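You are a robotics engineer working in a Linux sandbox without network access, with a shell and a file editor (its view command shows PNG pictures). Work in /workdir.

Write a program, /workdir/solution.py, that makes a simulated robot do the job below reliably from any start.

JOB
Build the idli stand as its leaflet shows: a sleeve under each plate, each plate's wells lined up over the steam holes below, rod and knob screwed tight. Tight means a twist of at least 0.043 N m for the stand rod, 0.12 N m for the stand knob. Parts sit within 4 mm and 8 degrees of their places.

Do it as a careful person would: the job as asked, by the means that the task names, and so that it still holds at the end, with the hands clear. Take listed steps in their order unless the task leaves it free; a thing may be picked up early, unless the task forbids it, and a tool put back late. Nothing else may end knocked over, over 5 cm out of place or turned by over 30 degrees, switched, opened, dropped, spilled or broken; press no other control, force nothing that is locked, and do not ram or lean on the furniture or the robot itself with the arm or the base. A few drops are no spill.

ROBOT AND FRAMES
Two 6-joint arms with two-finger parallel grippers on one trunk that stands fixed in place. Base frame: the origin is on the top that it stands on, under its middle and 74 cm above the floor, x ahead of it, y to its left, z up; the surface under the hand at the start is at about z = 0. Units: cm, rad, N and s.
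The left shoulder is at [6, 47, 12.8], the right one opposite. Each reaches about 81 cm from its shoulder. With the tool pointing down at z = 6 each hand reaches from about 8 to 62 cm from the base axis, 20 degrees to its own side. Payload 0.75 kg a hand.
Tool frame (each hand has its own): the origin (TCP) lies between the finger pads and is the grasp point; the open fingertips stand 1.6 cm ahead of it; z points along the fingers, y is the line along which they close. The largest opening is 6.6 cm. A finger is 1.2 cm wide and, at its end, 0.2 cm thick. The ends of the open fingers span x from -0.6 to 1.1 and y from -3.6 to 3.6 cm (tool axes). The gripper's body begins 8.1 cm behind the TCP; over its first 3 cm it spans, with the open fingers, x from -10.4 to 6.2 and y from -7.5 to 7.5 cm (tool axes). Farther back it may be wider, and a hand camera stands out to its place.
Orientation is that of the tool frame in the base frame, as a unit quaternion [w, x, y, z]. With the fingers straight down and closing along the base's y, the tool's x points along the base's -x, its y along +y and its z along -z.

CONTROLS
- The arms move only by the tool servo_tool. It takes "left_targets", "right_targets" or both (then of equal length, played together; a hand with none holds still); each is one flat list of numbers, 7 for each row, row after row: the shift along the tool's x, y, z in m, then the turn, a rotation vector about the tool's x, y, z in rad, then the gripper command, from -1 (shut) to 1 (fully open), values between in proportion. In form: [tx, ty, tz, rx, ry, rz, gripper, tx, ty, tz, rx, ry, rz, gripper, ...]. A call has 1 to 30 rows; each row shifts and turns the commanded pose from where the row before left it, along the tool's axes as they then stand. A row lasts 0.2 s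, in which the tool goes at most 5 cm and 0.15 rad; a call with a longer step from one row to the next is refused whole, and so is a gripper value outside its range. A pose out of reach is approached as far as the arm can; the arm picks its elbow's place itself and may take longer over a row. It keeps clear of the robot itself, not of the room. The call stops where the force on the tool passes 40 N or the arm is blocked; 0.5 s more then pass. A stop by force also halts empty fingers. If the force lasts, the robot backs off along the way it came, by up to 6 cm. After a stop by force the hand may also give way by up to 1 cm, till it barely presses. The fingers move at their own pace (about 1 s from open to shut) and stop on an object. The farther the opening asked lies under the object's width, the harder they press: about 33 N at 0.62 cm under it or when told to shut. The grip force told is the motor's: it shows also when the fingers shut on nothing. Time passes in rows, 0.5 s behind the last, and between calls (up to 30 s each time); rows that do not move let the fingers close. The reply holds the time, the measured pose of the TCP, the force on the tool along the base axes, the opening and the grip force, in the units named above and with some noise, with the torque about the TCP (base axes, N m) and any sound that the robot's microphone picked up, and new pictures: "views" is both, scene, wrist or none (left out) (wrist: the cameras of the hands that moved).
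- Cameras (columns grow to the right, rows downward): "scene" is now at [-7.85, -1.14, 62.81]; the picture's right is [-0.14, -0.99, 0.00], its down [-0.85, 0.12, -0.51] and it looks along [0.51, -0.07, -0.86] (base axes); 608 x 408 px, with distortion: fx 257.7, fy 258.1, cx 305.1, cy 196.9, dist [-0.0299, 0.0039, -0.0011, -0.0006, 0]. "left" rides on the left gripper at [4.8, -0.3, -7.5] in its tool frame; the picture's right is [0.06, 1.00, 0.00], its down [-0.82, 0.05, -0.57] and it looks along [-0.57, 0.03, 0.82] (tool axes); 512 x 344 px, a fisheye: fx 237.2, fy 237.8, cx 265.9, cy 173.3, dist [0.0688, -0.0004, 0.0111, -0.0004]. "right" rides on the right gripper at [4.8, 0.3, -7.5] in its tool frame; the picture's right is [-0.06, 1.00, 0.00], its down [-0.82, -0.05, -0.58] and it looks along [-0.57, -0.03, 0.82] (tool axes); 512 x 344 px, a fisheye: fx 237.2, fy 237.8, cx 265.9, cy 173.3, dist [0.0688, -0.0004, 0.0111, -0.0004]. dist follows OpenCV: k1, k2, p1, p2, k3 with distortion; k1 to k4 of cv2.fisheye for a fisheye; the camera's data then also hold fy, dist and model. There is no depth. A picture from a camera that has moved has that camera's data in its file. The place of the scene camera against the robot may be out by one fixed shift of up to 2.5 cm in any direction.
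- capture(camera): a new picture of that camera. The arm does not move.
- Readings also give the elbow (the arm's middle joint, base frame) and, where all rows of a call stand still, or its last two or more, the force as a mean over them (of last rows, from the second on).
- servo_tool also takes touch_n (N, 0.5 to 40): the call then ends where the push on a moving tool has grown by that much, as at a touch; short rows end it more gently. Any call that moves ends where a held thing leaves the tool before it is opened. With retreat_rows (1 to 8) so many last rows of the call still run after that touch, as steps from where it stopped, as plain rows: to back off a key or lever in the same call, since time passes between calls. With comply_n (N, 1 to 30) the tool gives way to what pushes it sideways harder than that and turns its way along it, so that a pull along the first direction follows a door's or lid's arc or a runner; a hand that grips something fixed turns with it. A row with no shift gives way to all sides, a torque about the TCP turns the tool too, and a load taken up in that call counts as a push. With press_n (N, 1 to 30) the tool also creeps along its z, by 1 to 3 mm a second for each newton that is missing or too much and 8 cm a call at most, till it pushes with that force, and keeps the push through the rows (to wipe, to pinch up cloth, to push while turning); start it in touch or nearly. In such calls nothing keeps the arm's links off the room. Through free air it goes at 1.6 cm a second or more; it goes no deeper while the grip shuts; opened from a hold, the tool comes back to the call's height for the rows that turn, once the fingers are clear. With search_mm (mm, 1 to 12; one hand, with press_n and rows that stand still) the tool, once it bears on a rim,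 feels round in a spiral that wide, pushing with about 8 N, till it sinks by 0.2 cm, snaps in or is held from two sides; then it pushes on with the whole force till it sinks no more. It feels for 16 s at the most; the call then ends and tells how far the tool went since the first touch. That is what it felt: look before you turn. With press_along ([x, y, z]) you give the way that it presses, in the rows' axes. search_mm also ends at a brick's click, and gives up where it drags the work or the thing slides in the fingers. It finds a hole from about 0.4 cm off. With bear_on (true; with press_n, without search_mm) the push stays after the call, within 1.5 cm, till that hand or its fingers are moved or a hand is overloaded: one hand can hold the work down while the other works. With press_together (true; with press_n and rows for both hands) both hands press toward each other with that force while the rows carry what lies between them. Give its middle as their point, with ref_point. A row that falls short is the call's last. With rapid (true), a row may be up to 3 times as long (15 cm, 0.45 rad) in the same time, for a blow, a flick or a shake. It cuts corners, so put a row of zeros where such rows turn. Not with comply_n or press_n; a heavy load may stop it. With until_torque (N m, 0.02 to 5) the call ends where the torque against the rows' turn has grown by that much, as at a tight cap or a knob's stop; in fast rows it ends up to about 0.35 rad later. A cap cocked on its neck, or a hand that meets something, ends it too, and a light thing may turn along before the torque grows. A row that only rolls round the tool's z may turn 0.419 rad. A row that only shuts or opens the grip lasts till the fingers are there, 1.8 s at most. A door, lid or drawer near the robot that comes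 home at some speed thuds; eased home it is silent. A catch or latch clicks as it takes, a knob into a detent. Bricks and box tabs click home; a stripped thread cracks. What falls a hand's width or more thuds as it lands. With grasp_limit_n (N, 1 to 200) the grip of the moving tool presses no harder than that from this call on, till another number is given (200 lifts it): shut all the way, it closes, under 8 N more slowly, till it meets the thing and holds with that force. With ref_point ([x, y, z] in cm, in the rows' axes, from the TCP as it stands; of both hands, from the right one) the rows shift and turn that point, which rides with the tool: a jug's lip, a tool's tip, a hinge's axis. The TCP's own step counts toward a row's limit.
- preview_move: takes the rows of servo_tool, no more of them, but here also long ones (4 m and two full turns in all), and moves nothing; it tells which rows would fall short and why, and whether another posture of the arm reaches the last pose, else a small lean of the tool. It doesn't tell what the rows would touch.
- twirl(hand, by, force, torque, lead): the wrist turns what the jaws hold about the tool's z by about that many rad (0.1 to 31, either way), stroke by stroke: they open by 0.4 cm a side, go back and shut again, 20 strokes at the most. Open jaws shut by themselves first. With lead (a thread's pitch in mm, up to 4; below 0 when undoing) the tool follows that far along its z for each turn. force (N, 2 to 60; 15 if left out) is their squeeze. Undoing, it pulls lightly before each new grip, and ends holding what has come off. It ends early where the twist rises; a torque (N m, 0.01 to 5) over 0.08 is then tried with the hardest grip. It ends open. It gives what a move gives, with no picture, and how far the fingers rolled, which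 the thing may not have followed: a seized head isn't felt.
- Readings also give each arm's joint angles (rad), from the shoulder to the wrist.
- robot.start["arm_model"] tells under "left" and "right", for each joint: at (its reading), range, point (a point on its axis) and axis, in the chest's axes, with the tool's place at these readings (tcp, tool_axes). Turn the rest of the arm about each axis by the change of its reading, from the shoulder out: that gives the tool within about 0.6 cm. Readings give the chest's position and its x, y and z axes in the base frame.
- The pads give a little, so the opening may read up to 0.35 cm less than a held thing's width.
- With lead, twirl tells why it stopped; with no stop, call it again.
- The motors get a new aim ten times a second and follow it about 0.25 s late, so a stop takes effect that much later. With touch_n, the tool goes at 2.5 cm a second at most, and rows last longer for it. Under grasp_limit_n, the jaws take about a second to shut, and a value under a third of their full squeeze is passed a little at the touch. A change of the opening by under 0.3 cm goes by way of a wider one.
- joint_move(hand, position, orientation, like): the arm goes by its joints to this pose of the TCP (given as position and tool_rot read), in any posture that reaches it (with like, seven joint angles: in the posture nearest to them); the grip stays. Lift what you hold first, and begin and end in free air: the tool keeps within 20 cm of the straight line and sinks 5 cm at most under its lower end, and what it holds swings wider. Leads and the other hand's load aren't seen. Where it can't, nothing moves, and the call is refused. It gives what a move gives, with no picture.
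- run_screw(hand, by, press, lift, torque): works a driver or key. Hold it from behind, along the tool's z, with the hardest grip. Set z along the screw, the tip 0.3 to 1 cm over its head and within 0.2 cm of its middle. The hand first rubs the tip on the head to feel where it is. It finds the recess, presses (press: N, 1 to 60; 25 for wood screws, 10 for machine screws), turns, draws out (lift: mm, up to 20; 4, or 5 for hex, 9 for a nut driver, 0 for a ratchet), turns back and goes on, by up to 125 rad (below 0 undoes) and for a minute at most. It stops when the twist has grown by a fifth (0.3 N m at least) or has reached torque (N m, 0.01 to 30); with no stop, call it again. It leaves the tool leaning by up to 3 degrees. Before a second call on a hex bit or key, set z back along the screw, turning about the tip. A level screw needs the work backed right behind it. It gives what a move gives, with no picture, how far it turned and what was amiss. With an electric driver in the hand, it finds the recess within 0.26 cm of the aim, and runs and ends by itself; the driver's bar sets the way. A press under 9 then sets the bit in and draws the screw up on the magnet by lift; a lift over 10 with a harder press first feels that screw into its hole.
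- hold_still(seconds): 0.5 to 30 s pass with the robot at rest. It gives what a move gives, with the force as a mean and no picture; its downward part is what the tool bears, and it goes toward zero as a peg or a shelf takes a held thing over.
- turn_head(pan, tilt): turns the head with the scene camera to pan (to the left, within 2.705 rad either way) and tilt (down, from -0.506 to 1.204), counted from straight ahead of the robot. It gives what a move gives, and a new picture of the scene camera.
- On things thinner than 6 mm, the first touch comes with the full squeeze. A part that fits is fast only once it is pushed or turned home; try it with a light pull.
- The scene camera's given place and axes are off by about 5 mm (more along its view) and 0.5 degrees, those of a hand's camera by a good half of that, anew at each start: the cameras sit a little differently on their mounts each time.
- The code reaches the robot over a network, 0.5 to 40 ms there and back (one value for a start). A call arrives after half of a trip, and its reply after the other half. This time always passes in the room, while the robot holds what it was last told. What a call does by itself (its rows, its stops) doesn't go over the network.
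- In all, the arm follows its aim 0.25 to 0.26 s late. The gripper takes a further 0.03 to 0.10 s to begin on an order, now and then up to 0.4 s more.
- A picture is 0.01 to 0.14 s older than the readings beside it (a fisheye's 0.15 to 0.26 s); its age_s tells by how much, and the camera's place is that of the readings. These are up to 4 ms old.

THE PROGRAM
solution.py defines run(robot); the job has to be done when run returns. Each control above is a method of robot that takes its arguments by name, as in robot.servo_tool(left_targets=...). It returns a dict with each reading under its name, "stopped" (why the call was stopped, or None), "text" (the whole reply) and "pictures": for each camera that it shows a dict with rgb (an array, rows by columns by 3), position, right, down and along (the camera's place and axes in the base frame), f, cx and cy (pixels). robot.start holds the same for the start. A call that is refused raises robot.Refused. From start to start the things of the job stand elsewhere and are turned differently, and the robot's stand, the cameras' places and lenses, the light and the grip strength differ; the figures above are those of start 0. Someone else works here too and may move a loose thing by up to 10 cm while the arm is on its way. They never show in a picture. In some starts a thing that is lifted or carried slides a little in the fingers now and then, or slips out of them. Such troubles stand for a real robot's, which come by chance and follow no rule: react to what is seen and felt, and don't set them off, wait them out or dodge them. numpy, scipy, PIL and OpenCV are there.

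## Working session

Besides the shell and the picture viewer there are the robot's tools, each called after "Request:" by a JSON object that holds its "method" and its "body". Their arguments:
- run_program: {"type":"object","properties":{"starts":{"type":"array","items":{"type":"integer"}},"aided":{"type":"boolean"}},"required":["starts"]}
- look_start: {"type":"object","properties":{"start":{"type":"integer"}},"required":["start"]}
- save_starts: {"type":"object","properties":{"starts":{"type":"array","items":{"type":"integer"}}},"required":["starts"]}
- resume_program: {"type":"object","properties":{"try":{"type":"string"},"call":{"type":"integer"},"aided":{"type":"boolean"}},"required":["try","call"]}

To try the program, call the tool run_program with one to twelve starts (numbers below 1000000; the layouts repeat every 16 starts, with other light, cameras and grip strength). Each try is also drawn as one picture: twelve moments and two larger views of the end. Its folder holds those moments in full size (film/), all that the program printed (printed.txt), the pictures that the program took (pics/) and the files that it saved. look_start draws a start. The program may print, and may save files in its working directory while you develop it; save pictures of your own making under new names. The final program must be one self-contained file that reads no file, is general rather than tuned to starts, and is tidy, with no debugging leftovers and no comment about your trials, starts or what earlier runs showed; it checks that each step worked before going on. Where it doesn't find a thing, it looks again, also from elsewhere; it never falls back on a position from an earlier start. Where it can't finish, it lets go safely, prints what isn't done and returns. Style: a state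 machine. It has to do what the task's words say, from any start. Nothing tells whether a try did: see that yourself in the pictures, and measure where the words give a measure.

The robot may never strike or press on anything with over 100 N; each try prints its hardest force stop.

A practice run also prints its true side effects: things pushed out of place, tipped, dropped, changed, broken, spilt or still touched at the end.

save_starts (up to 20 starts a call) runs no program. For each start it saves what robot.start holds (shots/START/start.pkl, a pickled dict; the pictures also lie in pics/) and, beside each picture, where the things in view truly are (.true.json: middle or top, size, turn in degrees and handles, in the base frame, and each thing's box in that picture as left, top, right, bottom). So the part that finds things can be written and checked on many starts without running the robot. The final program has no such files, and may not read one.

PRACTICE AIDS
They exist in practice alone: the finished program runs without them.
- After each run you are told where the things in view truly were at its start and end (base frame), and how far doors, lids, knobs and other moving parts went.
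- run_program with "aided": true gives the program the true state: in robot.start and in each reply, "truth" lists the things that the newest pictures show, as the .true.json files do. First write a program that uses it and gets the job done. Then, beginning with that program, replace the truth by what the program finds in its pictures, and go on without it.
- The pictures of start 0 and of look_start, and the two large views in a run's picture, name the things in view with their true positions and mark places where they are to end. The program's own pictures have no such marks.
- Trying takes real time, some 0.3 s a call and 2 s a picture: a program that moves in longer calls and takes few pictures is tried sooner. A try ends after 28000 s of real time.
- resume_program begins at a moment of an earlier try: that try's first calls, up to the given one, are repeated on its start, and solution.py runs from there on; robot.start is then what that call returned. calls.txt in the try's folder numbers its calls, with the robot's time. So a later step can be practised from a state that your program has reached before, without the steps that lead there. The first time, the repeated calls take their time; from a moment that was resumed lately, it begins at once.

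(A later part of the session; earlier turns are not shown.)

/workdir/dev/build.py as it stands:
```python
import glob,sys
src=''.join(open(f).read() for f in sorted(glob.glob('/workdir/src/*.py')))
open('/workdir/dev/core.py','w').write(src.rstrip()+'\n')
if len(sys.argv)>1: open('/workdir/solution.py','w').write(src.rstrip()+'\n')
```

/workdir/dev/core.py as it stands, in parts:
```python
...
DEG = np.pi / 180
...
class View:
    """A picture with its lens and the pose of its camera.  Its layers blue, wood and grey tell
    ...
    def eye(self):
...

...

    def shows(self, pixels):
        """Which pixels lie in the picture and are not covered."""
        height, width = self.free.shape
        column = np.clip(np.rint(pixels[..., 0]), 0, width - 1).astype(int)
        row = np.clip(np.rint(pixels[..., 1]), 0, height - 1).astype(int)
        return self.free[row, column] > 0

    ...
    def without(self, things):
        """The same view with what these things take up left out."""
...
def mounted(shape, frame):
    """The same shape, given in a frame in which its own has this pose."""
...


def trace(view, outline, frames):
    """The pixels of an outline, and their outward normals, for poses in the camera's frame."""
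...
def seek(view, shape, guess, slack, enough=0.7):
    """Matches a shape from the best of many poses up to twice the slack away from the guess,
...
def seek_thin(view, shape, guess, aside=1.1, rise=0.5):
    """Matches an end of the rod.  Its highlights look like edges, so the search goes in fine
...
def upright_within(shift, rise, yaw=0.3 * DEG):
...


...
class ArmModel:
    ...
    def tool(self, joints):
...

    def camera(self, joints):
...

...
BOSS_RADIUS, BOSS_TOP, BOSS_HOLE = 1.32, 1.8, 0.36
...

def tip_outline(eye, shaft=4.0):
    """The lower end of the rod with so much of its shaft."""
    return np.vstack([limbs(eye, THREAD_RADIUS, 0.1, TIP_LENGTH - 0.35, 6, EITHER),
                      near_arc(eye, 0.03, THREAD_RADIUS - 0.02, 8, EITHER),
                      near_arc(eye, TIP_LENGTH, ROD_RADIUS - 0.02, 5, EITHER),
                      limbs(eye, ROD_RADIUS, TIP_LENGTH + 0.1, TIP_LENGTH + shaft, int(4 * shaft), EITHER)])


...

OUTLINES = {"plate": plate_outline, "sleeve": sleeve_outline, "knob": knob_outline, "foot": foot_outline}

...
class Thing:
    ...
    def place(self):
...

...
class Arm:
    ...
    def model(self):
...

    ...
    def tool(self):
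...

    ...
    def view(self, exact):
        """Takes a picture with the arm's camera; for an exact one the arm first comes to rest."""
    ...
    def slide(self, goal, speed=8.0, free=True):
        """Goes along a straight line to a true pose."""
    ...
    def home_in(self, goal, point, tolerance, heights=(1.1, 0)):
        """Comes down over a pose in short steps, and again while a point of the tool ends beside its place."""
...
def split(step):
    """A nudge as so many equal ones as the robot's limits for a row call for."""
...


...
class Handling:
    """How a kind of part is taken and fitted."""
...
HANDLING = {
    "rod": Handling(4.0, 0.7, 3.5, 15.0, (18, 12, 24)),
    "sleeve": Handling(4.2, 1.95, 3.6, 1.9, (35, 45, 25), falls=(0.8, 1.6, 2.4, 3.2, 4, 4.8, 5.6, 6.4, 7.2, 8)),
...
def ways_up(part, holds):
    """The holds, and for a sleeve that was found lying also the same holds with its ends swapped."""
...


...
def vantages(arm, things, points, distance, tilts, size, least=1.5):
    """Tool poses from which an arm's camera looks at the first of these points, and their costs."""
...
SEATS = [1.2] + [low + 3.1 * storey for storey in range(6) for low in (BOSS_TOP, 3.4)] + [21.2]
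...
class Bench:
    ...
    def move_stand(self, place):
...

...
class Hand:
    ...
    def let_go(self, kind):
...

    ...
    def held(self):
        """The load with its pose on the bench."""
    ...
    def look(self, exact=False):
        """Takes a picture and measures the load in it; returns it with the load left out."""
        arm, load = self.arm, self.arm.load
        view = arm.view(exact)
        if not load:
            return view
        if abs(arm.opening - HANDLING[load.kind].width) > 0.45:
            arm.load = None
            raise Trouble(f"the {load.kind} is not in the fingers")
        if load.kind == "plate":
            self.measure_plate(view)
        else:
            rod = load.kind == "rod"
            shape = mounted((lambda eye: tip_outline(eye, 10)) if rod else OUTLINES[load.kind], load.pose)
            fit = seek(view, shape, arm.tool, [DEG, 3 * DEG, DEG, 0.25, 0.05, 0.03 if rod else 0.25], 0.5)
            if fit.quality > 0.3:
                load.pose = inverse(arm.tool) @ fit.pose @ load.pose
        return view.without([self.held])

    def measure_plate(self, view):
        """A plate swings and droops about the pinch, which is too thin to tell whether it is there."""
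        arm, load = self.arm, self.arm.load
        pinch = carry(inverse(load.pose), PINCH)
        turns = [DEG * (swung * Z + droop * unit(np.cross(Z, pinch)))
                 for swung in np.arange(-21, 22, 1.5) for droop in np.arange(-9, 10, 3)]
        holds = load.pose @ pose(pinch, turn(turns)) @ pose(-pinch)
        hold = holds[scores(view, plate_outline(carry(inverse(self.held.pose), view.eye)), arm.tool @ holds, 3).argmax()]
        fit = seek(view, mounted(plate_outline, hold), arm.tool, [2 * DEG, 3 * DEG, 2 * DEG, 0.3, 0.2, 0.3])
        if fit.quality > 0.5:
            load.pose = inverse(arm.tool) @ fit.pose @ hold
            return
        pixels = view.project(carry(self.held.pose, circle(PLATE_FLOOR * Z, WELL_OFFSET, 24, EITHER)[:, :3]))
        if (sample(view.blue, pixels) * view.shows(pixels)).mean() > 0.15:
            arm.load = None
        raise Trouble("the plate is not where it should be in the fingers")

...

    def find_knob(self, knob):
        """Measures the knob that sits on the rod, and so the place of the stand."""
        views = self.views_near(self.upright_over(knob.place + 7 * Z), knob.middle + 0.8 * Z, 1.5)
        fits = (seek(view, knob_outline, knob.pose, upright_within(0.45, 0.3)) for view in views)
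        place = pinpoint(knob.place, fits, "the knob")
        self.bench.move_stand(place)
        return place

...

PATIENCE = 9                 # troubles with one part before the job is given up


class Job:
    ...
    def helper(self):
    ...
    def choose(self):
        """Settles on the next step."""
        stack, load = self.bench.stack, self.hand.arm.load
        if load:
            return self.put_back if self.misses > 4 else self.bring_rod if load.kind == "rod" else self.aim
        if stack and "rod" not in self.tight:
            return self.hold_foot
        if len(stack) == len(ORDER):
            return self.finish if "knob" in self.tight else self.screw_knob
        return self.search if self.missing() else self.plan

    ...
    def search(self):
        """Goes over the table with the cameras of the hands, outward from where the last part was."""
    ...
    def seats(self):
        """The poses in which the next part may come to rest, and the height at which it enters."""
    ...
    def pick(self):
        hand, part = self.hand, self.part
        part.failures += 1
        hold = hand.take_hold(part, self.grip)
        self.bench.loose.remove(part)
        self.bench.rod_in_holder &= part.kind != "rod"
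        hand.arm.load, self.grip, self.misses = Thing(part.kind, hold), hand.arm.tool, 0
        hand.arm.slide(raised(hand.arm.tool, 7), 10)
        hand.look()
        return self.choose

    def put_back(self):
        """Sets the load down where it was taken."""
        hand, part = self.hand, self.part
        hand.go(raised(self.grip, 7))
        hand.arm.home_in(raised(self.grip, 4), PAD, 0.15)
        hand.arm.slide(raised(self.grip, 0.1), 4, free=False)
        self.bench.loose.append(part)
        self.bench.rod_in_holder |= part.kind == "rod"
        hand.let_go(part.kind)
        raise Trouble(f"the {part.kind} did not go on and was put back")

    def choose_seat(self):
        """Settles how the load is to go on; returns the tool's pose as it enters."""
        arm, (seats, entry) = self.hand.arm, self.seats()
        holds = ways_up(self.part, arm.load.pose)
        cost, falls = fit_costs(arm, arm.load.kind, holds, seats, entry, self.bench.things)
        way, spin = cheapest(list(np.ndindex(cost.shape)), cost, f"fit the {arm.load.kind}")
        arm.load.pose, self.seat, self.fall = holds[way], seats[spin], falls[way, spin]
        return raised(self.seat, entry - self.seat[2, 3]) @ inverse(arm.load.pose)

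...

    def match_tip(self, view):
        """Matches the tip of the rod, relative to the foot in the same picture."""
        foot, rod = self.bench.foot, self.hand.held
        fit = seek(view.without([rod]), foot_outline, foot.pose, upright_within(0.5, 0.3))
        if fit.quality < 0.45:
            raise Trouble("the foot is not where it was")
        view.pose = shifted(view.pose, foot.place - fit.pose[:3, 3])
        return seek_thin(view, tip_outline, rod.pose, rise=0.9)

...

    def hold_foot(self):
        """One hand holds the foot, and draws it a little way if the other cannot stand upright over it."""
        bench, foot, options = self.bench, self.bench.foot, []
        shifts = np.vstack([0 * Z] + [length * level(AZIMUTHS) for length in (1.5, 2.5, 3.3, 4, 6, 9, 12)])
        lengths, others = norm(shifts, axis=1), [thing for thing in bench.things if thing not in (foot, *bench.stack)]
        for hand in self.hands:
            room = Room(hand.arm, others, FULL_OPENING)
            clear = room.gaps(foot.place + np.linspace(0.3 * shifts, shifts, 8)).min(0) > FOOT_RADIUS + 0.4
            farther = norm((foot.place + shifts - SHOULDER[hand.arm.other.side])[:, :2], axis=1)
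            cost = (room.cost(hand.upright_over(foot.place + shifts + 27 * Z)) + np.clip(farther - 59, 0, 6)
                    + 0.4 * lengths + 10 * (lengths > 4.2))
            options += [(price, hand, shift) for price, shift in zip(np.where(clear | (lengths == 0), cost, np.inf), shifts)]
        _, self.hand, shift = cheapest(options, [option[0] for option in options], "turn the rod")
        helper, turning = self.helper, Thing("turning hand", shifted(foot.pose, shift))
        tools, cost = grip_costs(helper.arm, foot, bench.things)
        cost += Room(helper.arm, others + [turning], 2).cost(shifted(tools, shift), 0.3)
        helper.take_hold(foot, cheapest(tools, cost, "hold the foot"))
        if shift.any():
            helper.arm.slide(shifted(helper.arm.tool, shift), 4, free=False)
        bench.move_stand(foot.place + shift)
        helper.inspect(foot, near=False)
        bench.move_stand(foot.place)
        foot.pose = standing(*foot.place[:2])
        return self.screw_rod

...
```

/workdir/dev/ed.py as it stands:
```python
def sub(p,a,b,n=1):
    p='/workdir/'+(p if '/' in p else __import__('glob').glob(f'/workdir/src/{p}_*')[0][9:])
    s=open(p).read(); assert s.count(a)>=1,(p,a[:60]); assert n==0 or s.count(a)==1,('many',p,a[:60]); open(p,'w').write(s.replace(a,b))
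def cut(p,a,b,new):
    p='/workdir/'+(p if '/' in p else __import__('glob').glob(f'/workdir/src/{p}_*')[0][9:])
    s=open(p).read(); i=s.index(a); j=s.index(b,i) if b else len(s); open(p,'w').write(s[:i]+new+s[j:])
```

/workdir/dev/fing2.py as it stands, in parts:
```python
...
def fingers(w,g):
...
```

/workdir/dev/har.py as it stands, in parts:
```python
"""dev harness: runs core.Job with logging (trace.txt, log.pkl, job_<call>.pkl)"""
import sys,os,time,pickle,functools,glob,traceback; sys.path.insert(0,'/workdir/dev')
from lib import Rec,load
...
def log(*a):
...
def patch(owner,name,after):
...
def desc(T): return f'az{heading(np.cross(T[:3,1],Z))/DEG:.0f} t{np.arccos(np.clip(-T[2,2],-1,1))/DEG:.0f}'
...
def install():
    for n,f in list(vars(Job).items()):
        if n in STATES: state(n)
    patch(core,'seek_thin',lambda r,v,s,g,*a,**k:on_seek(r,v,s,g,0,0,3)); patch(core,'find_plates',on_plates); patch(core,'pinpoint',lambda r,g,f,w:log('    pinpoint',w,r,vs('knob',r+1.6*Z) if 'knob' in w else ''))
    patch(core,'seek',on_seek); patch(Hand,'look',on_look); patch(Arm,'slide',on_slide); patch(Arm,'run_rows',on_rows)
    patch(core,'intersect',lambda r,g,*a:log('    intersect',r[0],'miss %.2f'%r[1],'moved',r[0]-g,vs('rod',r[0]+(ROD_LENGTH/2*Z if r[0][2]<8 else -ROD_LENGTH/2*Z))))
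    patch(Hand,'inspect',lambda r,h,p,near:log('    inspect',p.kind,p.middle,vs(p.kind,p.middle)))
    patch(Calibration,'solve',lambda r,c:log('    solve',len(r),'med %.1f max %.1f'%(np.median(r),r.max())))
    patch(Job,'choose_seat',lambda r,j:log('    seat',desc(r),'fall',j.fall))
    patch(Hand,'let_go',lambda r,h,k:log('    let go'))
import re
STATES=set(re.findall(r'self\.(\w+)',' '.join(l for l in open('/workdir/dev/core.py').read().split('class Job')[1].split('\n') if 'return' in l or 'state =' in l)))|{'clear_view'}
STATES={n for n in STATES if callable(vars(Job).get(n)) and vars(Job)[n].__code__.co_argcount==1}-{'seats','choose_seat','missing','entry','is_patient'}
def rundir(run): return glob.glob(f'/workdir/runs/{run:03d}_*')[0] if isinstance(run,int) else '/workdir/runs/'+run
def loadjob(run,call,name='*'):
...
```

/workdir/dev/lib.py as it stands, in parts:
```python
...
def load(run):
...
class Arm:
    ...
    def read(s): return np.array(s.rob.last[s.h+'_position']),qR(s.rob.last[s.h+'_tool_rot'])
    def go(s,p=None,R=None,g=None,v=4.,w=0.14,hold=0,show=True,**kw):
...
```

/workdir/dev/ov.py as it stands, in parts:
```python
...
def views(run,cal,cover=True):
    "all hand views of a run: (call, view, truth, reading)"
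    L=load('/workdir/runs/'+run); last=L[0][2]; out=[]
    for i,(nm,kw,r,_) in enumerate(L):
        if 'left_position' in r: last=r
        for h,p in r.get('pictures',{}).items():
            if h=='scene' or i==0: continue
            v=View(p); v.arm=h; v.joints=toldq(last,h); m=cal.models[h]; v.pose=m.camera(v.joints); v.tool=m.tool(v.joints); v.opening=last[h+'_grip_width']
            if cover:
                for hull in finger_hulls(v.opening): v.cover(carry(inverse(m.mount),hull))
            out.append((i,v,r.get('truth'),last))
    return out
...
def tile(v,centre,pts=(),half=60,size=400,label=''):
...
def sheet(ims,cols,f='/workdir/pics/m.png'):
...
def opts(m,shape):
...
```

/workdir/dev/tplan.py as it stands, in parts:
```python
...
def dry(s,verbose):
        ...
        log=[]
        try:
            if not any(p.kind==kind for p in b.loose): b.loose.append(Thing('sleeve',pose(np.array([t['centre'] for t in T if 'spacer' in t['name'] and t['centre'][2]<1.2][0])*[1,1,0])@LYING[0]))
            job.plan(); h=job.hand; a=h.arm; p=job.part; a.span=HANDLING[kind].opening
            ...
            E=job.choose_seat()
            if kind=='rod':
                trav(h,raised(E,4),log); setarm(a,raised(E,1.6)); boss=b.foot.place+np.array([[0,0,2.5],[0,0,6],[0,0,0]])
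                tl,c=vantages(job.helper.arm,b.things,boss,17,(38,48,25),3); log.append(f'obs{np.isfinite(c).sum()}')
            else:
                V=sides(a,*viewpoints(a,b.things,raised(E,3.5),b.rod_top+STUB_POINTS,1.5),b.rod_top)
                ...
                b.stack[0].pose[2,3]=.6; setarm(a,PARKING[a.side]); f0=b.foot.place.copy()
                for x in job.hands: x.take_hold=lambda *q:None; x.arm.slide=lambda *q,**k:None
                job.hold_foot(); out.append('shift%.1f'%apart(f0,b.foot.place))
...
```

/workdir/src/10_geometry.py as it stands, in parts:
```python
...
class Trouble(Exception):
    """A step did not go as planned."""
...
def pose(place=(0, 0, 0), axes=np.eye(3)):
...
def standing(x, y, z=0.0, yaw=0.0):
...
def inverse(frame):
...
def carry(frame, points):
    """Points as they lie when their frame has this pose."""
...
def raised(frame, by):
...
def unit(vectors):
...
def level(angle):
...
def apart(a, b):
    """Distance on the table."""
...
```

View /workdir/pics/m.png

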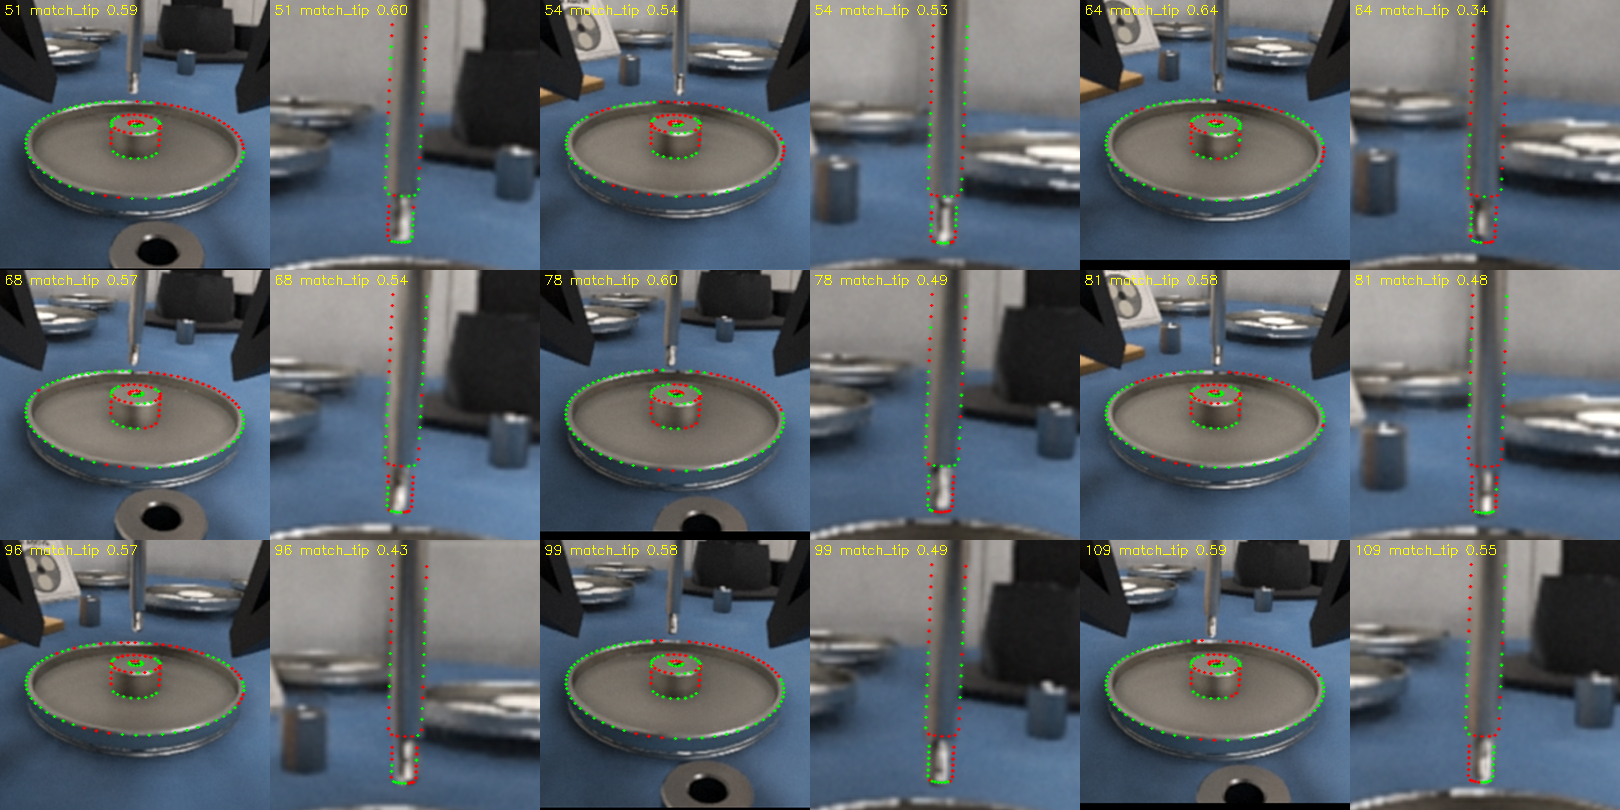

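```bash
cd /workdir; cat dev/ov.py; cat > /tmp/a.py <<'E'
import sys; sys.path.insert(0,'/workdir/dev')
from har import *
from ov import tile,sheet,opts
ims=[]
for run,calls in ((33,(48,69,100,113)),(32,(52,)),(31,(49,77))):
    L=load(run)
    for n in calls:
        for m in range(n-2,n+3):
            p=L[m][2]['pictures']
            side='left' if run==31 else 'right'
            if p and side in p:
                im=np.asarray(p[side]['rgb']); c=im[70:210,196:336]; ims.append(cv2.putText(cv2.resize(c,None,fx=3,fy=3,interpolation=cv2.INTER_CUBIC).copy(),f'{run} {m}',(5,20),0,.6,(255,255,0),1)); break
while len(ims)%4: ims.append(0*ims[0])
cv2.imwrite('/workdir/pics/m.png',np.vstack([np.hstack(ims[i:i+4]) for i in range(0,len(ims),4)])[...,::-1])
E
OMP_NUM_THREADS=1 python3 /tmp/a.py
```

```text
import sys,pickle,json; sys.path.insert(0,'/workdir/dev')
from lib import load,qR
from ex import *
def toldq(r,h): return solve_chain(pose(r[h+'_position']-SHOULDER[h],qR(r[h+'_tool_rot'])))
def views(run,cal,cover=True):
    "all hand views of a run: (call, view, truth, reading)"
    L=load('/workdir/runs/'+run); last=L[0][2]; out=[]
    for i,(nm,kw,r,_) in enumerate(L):
        if 'left_position' in r: last=r
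        for h,p in r.get('pictures',{}).items():
            if h=='scene' or i==0: continue
            v=View(p); v.arm=h; v.joints=toldq(last,h); m=cal.models[h]; v.pose=m.camera(v.joints); v.tool=m.tool(v.joints); v.opening=last[h+'_grip_width']
            if cover:
                for hull in finger_hulls(v.opening): v.cover(carry(inverse(m.mount),hull))
            out.append((i,v,r.get('truth'),last))
    return out
def calof(name): return pickle.load(open('/workdir/dev/state_'+name+'.pkl','rb'))[0]
class Fake: pass
def gaugeof(cal,T): f=Fake(); f.calibration=cal; return gauge(f,T)
def tile(v,centre,pts=(),half=60,size=400,label=''):
    "zoomed crop round a 3-D point with projected points, turned upright"
    c=v.project(np.array(centre,float)); s=size/(2*half); sg=-1 if v.fisheye else 1
    M=np.array([[sg*s,0,size/2-sg*s*c[0]],[0,sg*s,size/2-sg*s*c[1]]])
    im=cv2.warpAffine(v.rgb.astype(np.uint8)[...,::-1].copy(),M,(size,size),flags=cv2.INTER_CUBIC)
    for k,P in enumerate(pts):
        if len(P)==0: continue
        P=np.asarray(P); px=v.project(P) if P.shape[1]==3 else P
        for p in px@M[:,:2].T+M[:,2]:
            if np.isfinite(p).all(): cv2.circle(im,(int(p[0]*8),int(p[1]*8)),8,[(0,0,255),(0,255,0),(0,255,255),(255,0,255),(255,255,0)][k%5],-1,cv2.LINE_AA,3)
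    cv2.putText(im,str(label),(4,14),0,.45,(0,255,255),1); return im
def sheet(ims,cols,f='/workdir/pics/m.png'):
    ims=list(ims)
    while len(ims)%cols: ims.append(ims[0]*0)
    cv2.imwrite(f,np.vstack([np.hstack(ims[i:i+cols]) for i in range(0,len(ims),cols)]))
def ring(c,r,n=24): return circle(np.array(c,float),r,n,0)[:,:3]
def opts(m,shape):
    o=shape(inverse(m.local)[:3,3]); f,n,w,sh=find_edges(m.view,o,m.local,1.5); px=m.view.pixels(carry(m.local,o[:,:3]))
    ok=(w>.5)&(abs(((px-f)*n).sum(1))<.8)
    return [px[~ok&sh],px[ok]]
```

View /workdir/pics/m.png

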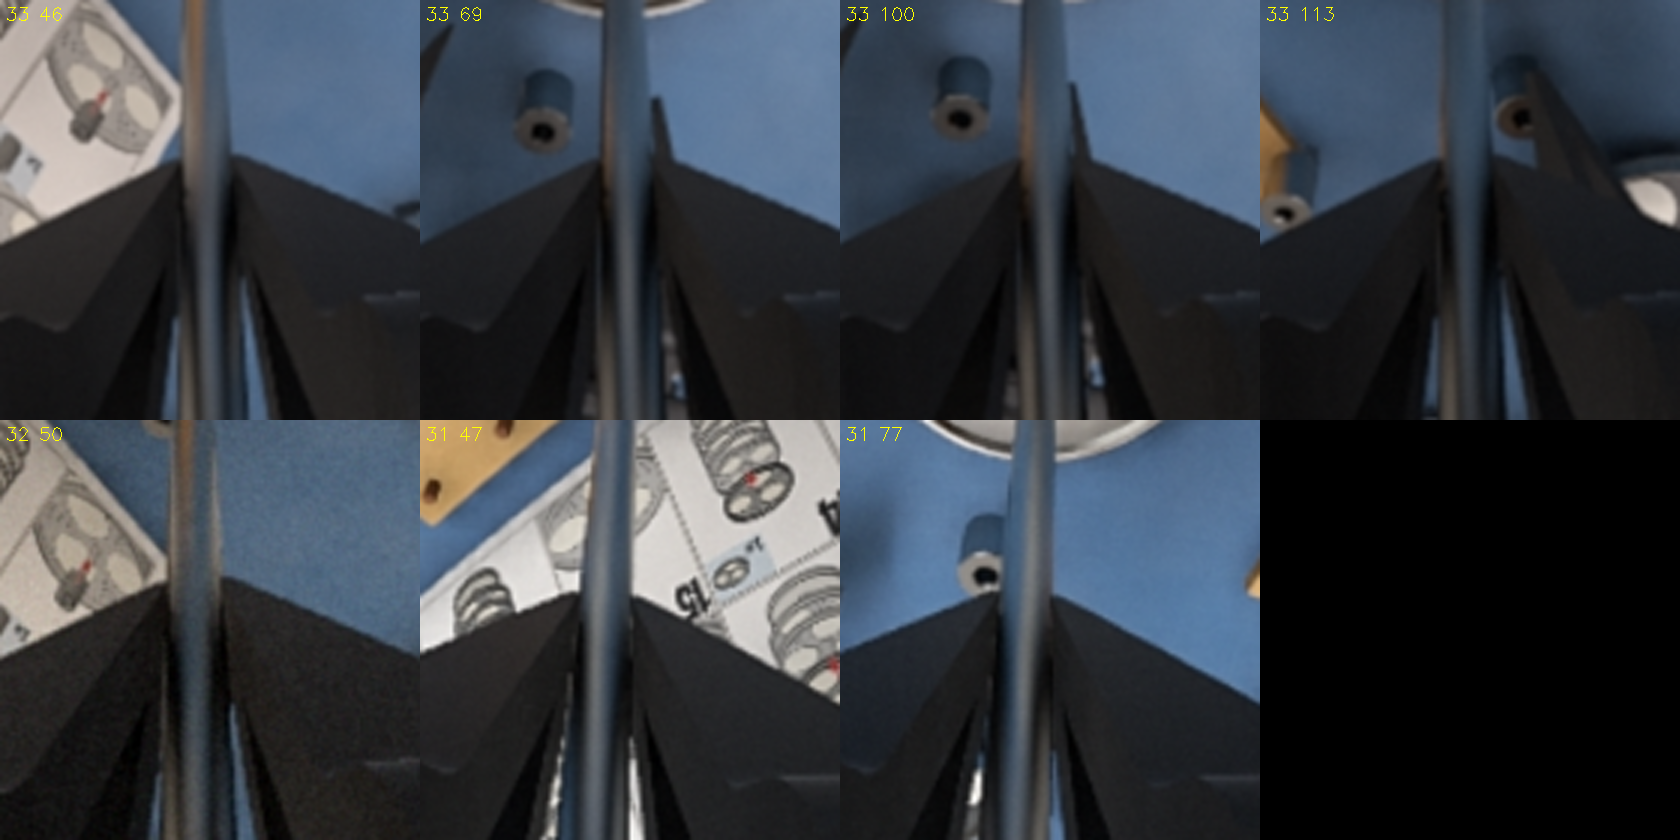

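```bash
cd /workdir; sed -i 's/im\[70:210,196:336\]/im[0:105,213:318]/; s/fx=3,fy=3/fx=4,fy=4/; s/range(n-2,n+3)/range(n,n+3)/' /tmp/a.py; OMP_NUM_THREADS=1 python3 /tmp/a.py
```

```text
(no output)
```

View /workdir/pics/m.png

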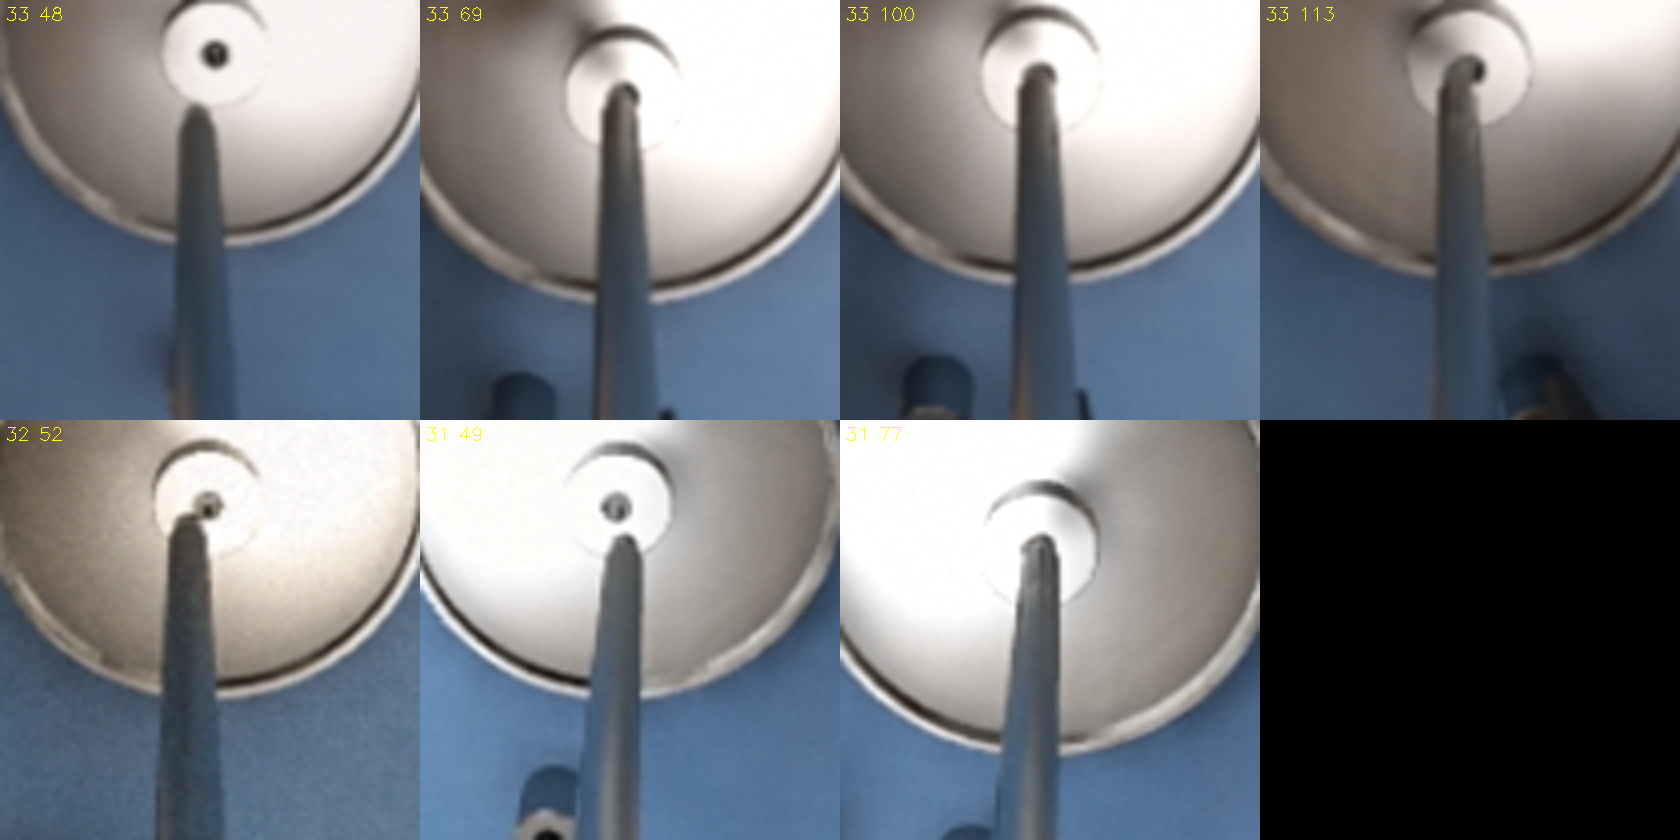

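```bash
cd /workdir; cat > dev/trod.py <<'E'
import sys; sys.path.insert(0,'/workdir/dev')
from har import *
from ov import tile,sheet,opts
def on_level(view,point,height): return view.eye+(point-view.eye)*(height-view.eye[2])/(point[2]-view.eye[2])
ims=[]
for run in (27,28,31,32,33):
    d=rundir(run); L=load(d); off=int(open(d+'/offset').read()) if os.path.exists(d+'/offset') else 0
    tr=open(d+'/trace.txt').read().split('\n')
    starts=[int(l[:4]) for l in tr if '== bring_rod' in l]; ins=[int(l[:4]) for l in tr if '== insert_rod' in l]
    pecks=[int(l[:4]) for l in tr if 'slide' in l and ins and int(l[:4])>ins[0] and int(l[:4])<ins[-1]+16 and float(re.search(r'F \[.*, (.*)\]',l)[1])>4.5]
    print(run,starts,ins,pecks)
    for c in starts:
        job,name,G=loadjob(run,c,'bring_rod'); h=job.hand; a=h.arm; end=min([s for s in starts if s>c]+[c+30]); load0=a.load.pose.copy()
        for n in range(c+1,min(end,len(L)+off)):
            r=L[n-off][2]
            if 'left_position' in r: job.rig.reading=r
            if a.side in (r['pictures'] or {}) and abs(a.opening-.7)<.2 and apart(h.held.place,job.bench.foot.place)<2:
                v=View(r['pictures'][a.side]); v.pose=a.model.camera(a.joints)
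                shape=mounted(lambda eye:tip_outline(eye,10),a.load.pose); fit=seek(v,shape,a.tool,[DEG,3*DEG,DEG,.25,.05,.03],.5); a.load.pose=inverse(a.tool)@fit.pose@a.load.pose
                sh=lambda eye:tip_outline(eye,1.5); t=seek_thin(v,sh,h.held.pose,.4,1.8); tip=on_level(v,t.pose[:3,3],h.held.place[2]); moved=tip-h.held.place
                a.load.pose[:3,3]=carry(inverse(a.tool),tip); vv=v.without([h.held])
                f=seek(vv,foot_outline,job.bench.foot.pose,upright_within(.5,.3)); b=seek(vv,boss_outline,f.pose,upright_within(.1,.05)); hole=on_level(v,carry(b.pose,BOSS_TOP*Z),BOSS_TOP)
                print('  ',n,'tip q%.2f'%t.quality,'in tool',a.load.place,'moved',moved,'z %.1f'%tip[2],'foot q%.2f s%.2f'%(f.quality,f.shown),f.pose[:3,3],'boss q%.2f'%b.quality,hole)
                ims.append(tile(v,(tip+hole)/2,opts(t,sh)+opts(b,boss_outline),24,320,f'{run} {n}'))
            if n in pecks or n+1 in pecks:
                o=h.held.place-hole; ax=a.tool[:3,:2].copy(); ax[2]=0
                print('     peck' if n in pecks else '     over',n,'offset in tool xy',o@unit(ax.T).T,'z %.2f'%h.held.place[2])
sheet(ims,5)
E
OMP_NUM_THREADS=1 python3 dev/trod.py
```

```text
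27 [46] [55] []
   48 tip q0.92 in tool [ 4.58  0.09 14.82] moved [-0.02  0.02  0.  ] z 5.9 foot q0.82 s0.71 [29.46  6.48  0.05] boss q0.72 [29.48  6.5   1.8 ]
28 [] [] []
31 [47, 57, 67, 81] [91] [101]
   49 tip q0.92 in tool [ 4.36  0.07 14.83] moved [-0.02  0.04  0.  ] z 5.5 foot q0.83 s0.72 [29.53  6.49  0.06] boss q0.71 [29.55  6.49  1.8 ]
   53 tip q0.46 in tool [ 4.75  0.02 14.71] moved [-0.06  0.14 -0.  ] z 3.2 foot q0.80 s0.64 [29.53  6.54  0.06] boss q0.61 [29.55  6.54  1.8 ]
   59 tip q0.92 in tool [ 4.37  0.01 14.91] moved [-0.02  0.04  0.  ] z 5.6 foot q0.84 s0.69 [29.55  6.5   0.08] boss q0.73 [29.58  6.5   1.8 ]
   63 tip q0.70 in tool [ 4.53 -0.03 14.86] moved [-0.09  0.17  0.  ] z 3.2 foot q0.81 s0.65 [29.54  6.51  0.04] boss q0.65 [29.56  6.52  1.8 ]
   69 tip q0.92 in tool [ 4.33  0.01 14.98] moved [-0.    0.02  0.  ] z 5.8 foot q0.86 s0.70 [29.51  6.53  0.1 ] boss q0.74 [29.54  6.52  1.8 ]
   77 tip q0.62 in tool [ 4.51 -0.04 14.92] moved [-0.09  0.17  0.  ] z 2.8 foot q0.85 s0.65 [29.56  6.49  0.05] boss q0.68 [29.57  6.5   1.8 ]
   83 tip q0.92 in tool [ 4.33 -0.   15.04] moved [-0.01  0.02  0.  ] z 5.7 foot q0.86 s0.70 [29.52  6.54  0.09] boss q0.77 [29.54  6.54  1.8 ]
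     over 100 offset in tool xy [-0.19  0.02] z 1.71
     peck 101 offset in tool xy [-0.38  0.33] z 0.68
32 [50] [59] []
   52 tip q0.84 in tool [ 4.26 -0.12 14.46] moved [-0.    0.01  0.  ] z 6.0 foot q0.83 s0.69 [ 18.81 -12.57   0.12] boss q0.70 [ 18.82 -12.58   1.8 ]
33 [46, 59, 73, 92, 104] [54, 81] [58, 91]
   48 tip q0.68 in tool [ 4.46 -0.07 14.49] moved [-0.01 -0.11  0.  ] z 6.0 foot q0.68 s0.63 [ 22.65 -12.35   0.03] boss q0.49 [ 22.66 -12.35   1.8 ]
     over 57 offset in tool xy [-0.41 -0.31] z 2.33
     peck 58 offset in tool xy [-1.13 -0.43] z 1.67
   61 tip q0.92 in tool [ 4.72  0.   14.51] moved [ 0.03 -0.01  0.  ] z 5.9 foot q0.79 s0.61 [ 22.91 -12.13   0.23] boss q0.69 [ 22.92 -12.1    1.8 ]
   69 tip q0.59 in tool [ 4.95  0.08 14.38] moved [ 0.03 -0.11 -0.  ] z 3.2 foot q0.72 s0.64 [ 22.89 -12.12   0.18] boss q0.64 [ 22.89 -12.1    1.8 ]
   75 tip q0.89 in tool [ 4.72 -0.04 14.45] moved [ 0.03 -0.    0.  ] z 5.5 foot q0.74 s0.67 [ 22.7  -12.     0.09] boss q0.59 [ 22.72 -12.02   1.8 ]
     over 90 offset in tool xy [-0.11 -0.37] z 2.19
     peck 91 offset in tool xy [-0.86 -0.37] z 1.59
   94 tip q0.84 in tool [ 5.22 -0.08 14.25] moved [ 0.01 -0.02  0.  ] z 5.9 foot q0.77 s0.55 [ 22.87 -12.13   0.24] boss q0.57 [ 22.86 -12.06   1.8 ]
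   100 tip q0.62 in tool [ 5.47  0.03 14.11] moved [ 0.03 -0.22  0.  ] z 3.2 foot q0.74 s0.60 [ 22.91 -12.13   0.17] boss q0.66 [ 22.91 -12.11   1.8 ]
   106 tip q0.92 in tool [ 5.22 -0.05 14.15] moved [ 0.02 -0.01  0.  ] z 5.5 foot q0.80 s0.57 [ 22.75 -11.85   0.07] boss q0.70 [ 22.8  -11.86   1.8 ]
   113 tip q0.57 in tool [ 4.87 -0.03 14.23] moved [0.2  0.52 0.  ] z 3.1 foot q0.82 s0.64 [ 22.9  -12.12   0.15] boss q0.78 [ 22.95 -12.1    1.8 ]
```

View /workdir/pics/m.png

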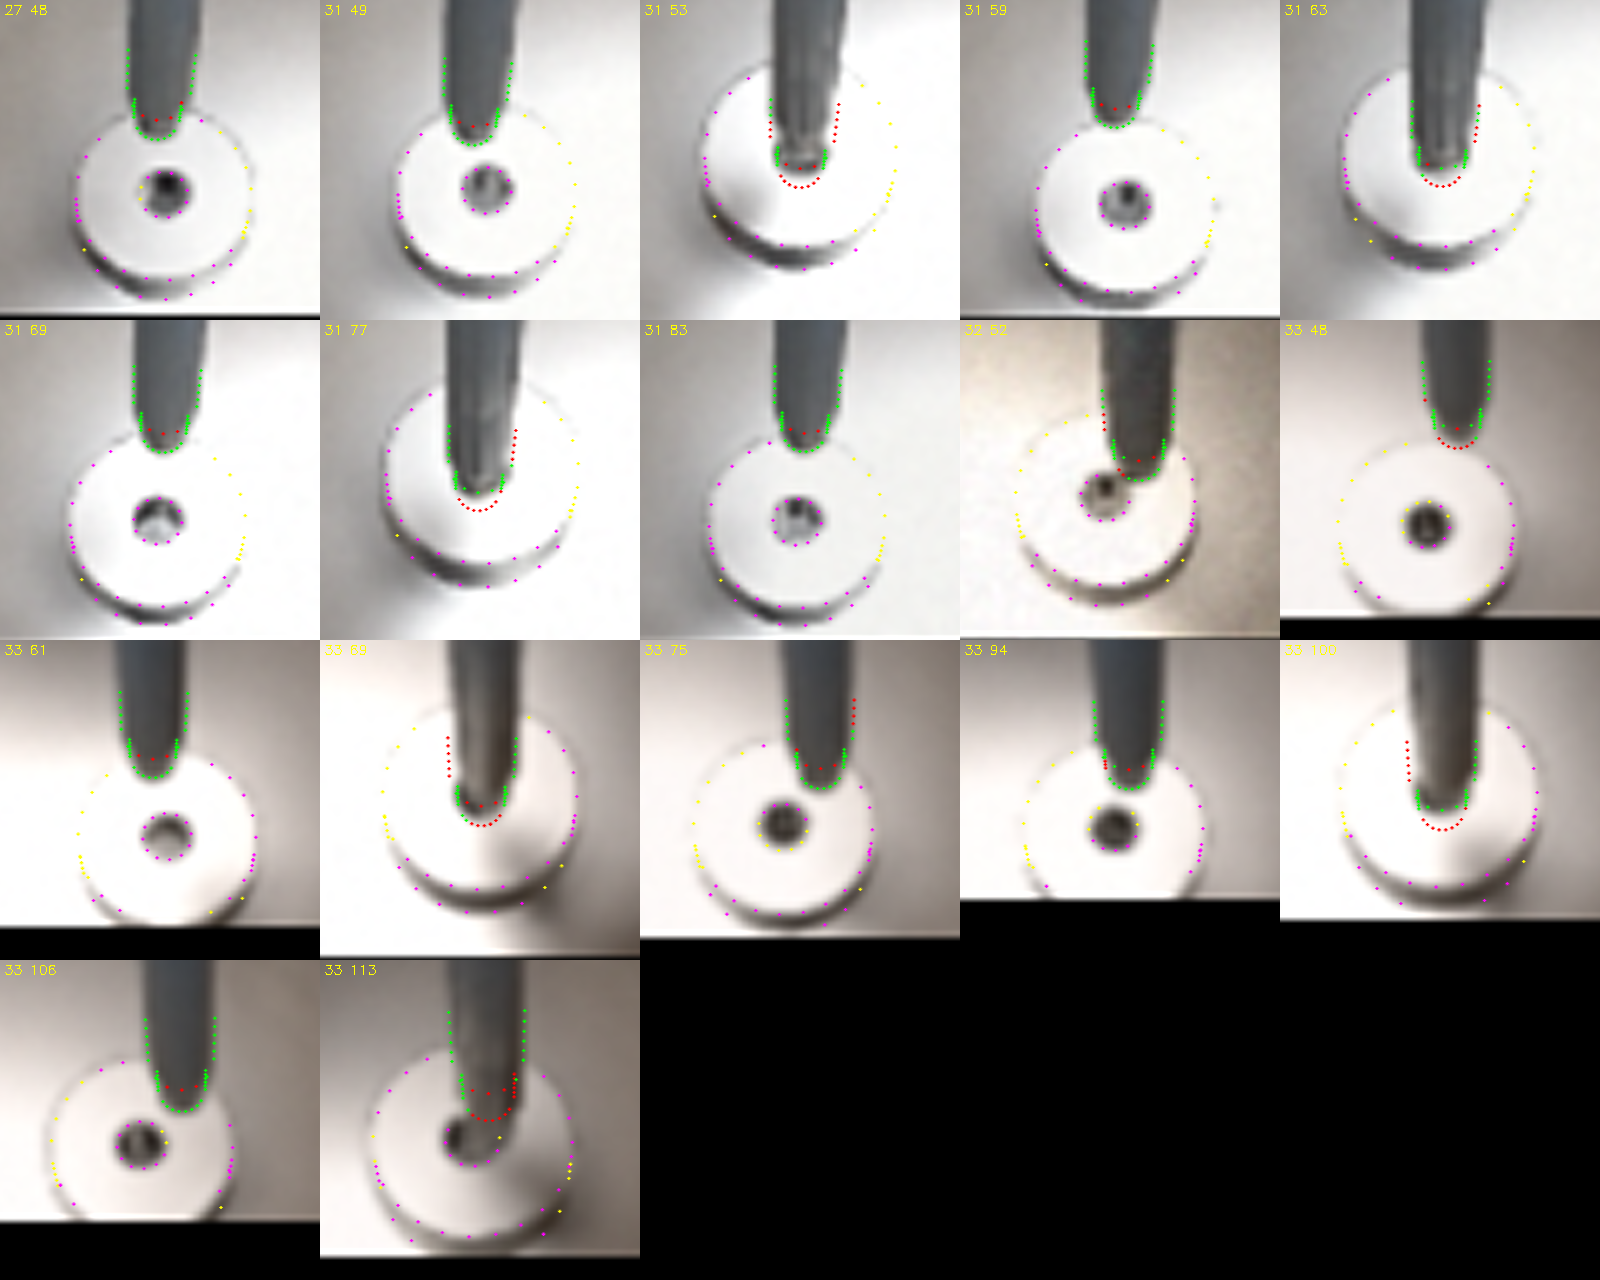

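```bash
cd /workdir
python3 - <<'E'
import sys; sys.path.insert(0,'dev')
from ed import *
sub('20','''    def shows(self, pixels):''','''    def on_level(self, point, height):
        """The point at a height that shows where this one does."""
        return self.eye + (point - self.eye) * (height - self.eye[2]) / (point[2] - self.eye[2])

    def shows(self, pixels):''')
sub('65','Handling(4.0, 0.7, 3.5, 15.0, (18, 12, 24))','Handling(4.0, 0.7, 3.5, 15.0, (12, 16, 8, 20))')
cut('75','''        if load.kind == "plate":
            self.measure_plate(view)''','    def measure_plate','''        {"plate": self.measure_plate, "rod": self.measure_rod}.get(load.kind, self.measure_load)(view)
        return view.without([self.held])

    def measure_load(self, view):
        arm, load = self.arm, self.arm.load
        slack = [DEG, 3 * DEG, DEG, 0.25, 0.05, 0.03 if load.kind == "rod" else 0.25]
        fit = seek(view, mounted(OUTLINES[load.kind], load.pose), arm.tool, slack, 0.5)
        if fit.quality > 0.3:
            load.pose = inverse(arm.tool) @ fit.pose @ load.pose

    def measure_rod(self, view):
        """The shaft tells how the rod leans, and a closer match where its tip is."""
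        self.measure_load(view)
        rod = self.held
        fit = seek_thin(view, lambda eye: tip_outline(eye, 1.5), rod.pose, 0.4, 1.8)
        if fit.quality > 0.6:
            self.arm.load.pose[:3, 3] = carry(inverse(self.arm.tool), view.on_level(fit.pose[:3, 3], rod.place[2]))

''')
sub('75','''    def find_knob(self''','''    def find_hole(self):
        """Measures the tip of the rod in the fingers and the hole of the foot in one picture."""
        view = self.look(exact=True)
        fit = seek(view, foot_outline, self.bench.foot.pose, upright_within(0.5, 0.3))
        if fit.quality < 0.45:
            raise Trouble("the foot is not where it was")
        fit = seek(view, boss_outline, fit.pose, upright_within(0.1, 0.05))
        self.bench.move_stand(view.on_level(carry(fit.pose, BOSS_TOP * Z), BOSS_TOP))

    def find_knob(self''')
sub('40','def tip_outline(eye, shaft=4.0):','def tip_outline(eye, shaft=10.0):')
sub('40','OUTLINES = {"plate": plate_outline, "sleeve": sleeve_outline, "knob": knob_outline, "foot": foot_outline}',
 'OUTLINES = {"foot": foot_outline, "rod": tip_outline, "sleeve": sleeve_outline, "plate": plate_outline,\n            "knob": knob_outline}')
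cut('80','    def match_tip(self','    def hold_foot','''    def tip_at(self, height, aside=0 * Z):
        """The tool's pose when the tip of the rod is so high over the hole of the foot, and so far beside it."""
        tip = self.bench.foot.place + (BOSS_TOP + height) * Z + aside
        return pose(tip, self.seat[:3, :3]) @ inverse(self.hand.arm.load.pose)

    def peck(self, aside):
        """Lowers the tip of the rod on the foot; returns how deep it gets."""
        hand, arm = self.hand, self.hand.arm
        hand.find_hole()
        arm.home_in(self.tip_at(0.5, aside), arm.load.place, 0.08)
        arm.slide(self.tip_at(-0.85, aside), 3, free=False)
        return BOSS_TOP - GIVE - hand.held.place[2]

    def bring_rod(self):
        """Holds the rod over the foot and feels, beside the hole, how far down its tip reaches."""
        arm = self.hand.arm
        self.hand.go(raised(self.choose_seat(), 3.5))
        arm.load.pose = arm.load.pose @ pose(self.peck(0.7 * arm.tool[:3, 1]) * Z)
        return self.insert_rod

    def insert_rod(self):
        """Tries the hole where it is seen, and then a little to each side."""
        hand, arm = self.hand, self.hand.arm
        for aside in (0 * Z, 0 * Z, *0.14 * level(np.array([0, 180, 90, 270]) * DEG)):
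            arm.slide(self.tip_at(3.5))
            if self.peck(aside) > 0.25:
                arm.slide(raised(arm.tool, 0.05), 3, free=False)
                self.bench.stack.append(Thing("rod", standing(*self.bench.foot.place[:2], SEATS[0])))
                hand.let_go("rod")
                return self.survey
        raise Trouble("the rod does not go into the foot")

''')
sub('80','''            return self.put_back if self.misses > 4 else self.bring_rod if load.kind == "rod" else self.aim''','''            return self.bring_rod if load.kind == "rod" else self.aim if self.misses < 5 else self.put_back''')
sub('80','''PATIENCE = 9                 # troubles with one part before the job is given up
''','''PATIENCE = 9                 # troubles with one part before the job is given up
GIVE = 0.15                  # of the fingers, when they push the rod against something
''')
cut('80','''        hand, part = self.hand, self.part
        hand.go(raised(self.grip, 7))''','''        self.bench.loose.append(part)''','''        hand, part = self.hand, self.part
        goal = part.pose @ inverse(hand.arm.load.pose)
        hand.go(raised(goal, 7))
        hand.arm.home_in(raised(goal, 4), hand.arm.load.place, 0.1)
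        hand.arm.slide(raised(goal, 0.1), 4, free=False)
''')
sub('80','''        hand.arm.load, self.grip, self.misses = Thing(part.kind, hold), hand.arm.tool, 0''','''        hand.arm.load, self.misses = Thing(part.kind, hold), 0''')
sub('80','''        arm.load.pose, self.seat, self.fall = holds[way], seats[spin], falls[way, spin]
''','''        arm.load.pose, self.part.pose = holds[way], ways_up(self.part, self.part.pose)[way]
        self.seat, self.fall = seats[spin], falls[way, spin]
''')
sub('dev/har.py',"'entry','is_patient'}","'entry','is_patient','tip_at','peck'}")
sub('dev/har.py',"    patch(Hand,'let_go'","    patch(Job,'peck',lambda r,j,a:log('    peck',a,'depth %.2f'%r,'foot',j.bench.foot.place))\n    patch(Hand,'let_go'")
sub('dev/tplan.py',"""boss=b.foot.place+np.array([[0,0,2.5],[0,0,6],[0,0,0]])
                tl,c=vantages(job.helper.arm,b.things,boss,17,(38,48,25),3); log.append(f'obs{np.isfinite(c).sum()}')""","print('   rod',desc(job.grip),desc(E))")
sub('dev/tplan.py',"for x in job.hands: x.take_hold=lambda *q:None;","for x in job.hands: x.take_hold=x.inspect=lambda *q,**k:None;")
E
python3 dev/build.py; time OMP_NUM_THREADS=1 python3 dev/tplan.py q 0 1 2 3 4 5 6 7 > /tmp/p1 & (cd /workdir; OMP_NUM_THREADS=1 python3 dev/tplan.py q 8 9 10 11 12 13 14 15 > /tmp/p2); wait; cat /tmp/p1 /tmp/p2
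```

```text
   rod az-45 t12 az-59 t12
L0 14 shift0.0 rL sR8 pL sR5 pR sR2 pL sL pL sL pR sR pR kR 9s
   rod az60 t16 az73 t16
L1 13 shift3.3 rR sL8 pL sR5 pR sL2 pL sR pL sL pR sR pR kR 7s
   rod az-45 t16 az-62 t16
L2 14 shift4.0 rL sR pL sR5 pR sL2 pL sL pR sR pL sR pR kR 8s
   0 rod TROUBLE no rod can be taken and fitted []
L3 14 0s
   rod az-45 t12 az-90 t12
L4 14 shift0.0 rL sL8 pL sL5 pR sR2 pL sR pL sR pR sR pR kR 9s
   0 rod TROUBLE no rod can be taken and fitted []
L5 14 0s
   0 rod TROUBLE no rod can be taken and fitted []
L6 14 0s
   rod az-45 t16 az-60 t16
L7 14 shift4.0 rL sR8 pL sL5 pR sL2 pL sR pL sL pR sL pR kR 10s
   rod az60 t12 az90 t12
L8 14 shift0.0 rR sR8 pL sR5 pR sR2 pL sL pL sR pR sR pR kR 9s
   rod az60 t12 az60 t12
L9 14 shift4.0 rR sL8 pL sL5 pR sR2 pL sR pR sL pL sR pR kR 9s
   rod az-45 t12 az-120 t12
L10 14 shift0.0 rL sR8 pL sR5 pR sR2 pR sR pL sL pR sL pL kL 12s
   rod az-60 t12 az-75 t12
L11 14 shift0.0 rL sL8 pR sR5 pL sR2 pR sL pL sR pR sR pL kR 9s
   rod az-45 t12 az-59 t12
L12 14 shift3.3 rL sR8 pL sL5 pR sL2 pL sL pL sR pR sL pR kR 9s
   rod az60 t20 az109 t20
L13 14 shift0.0 rR sR8 pL sR5 pR sR2 pL sL pL sR pR sL pR kR 11s
   rod az60 t12 az90 t12
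L14 14 shift2.5 rR sR8 pL sR5 pR sR2 pL sL pL sR pR sR pR kR 10s
   rod az45 t20 az65 t20
L15 14 shift0.0 rR sR8 pL sL5 pR sL2 pR sL pL sL pL sR pR kR 8s
real	1m3.064s
user	0m54.452s
sys	0m6.472s
```

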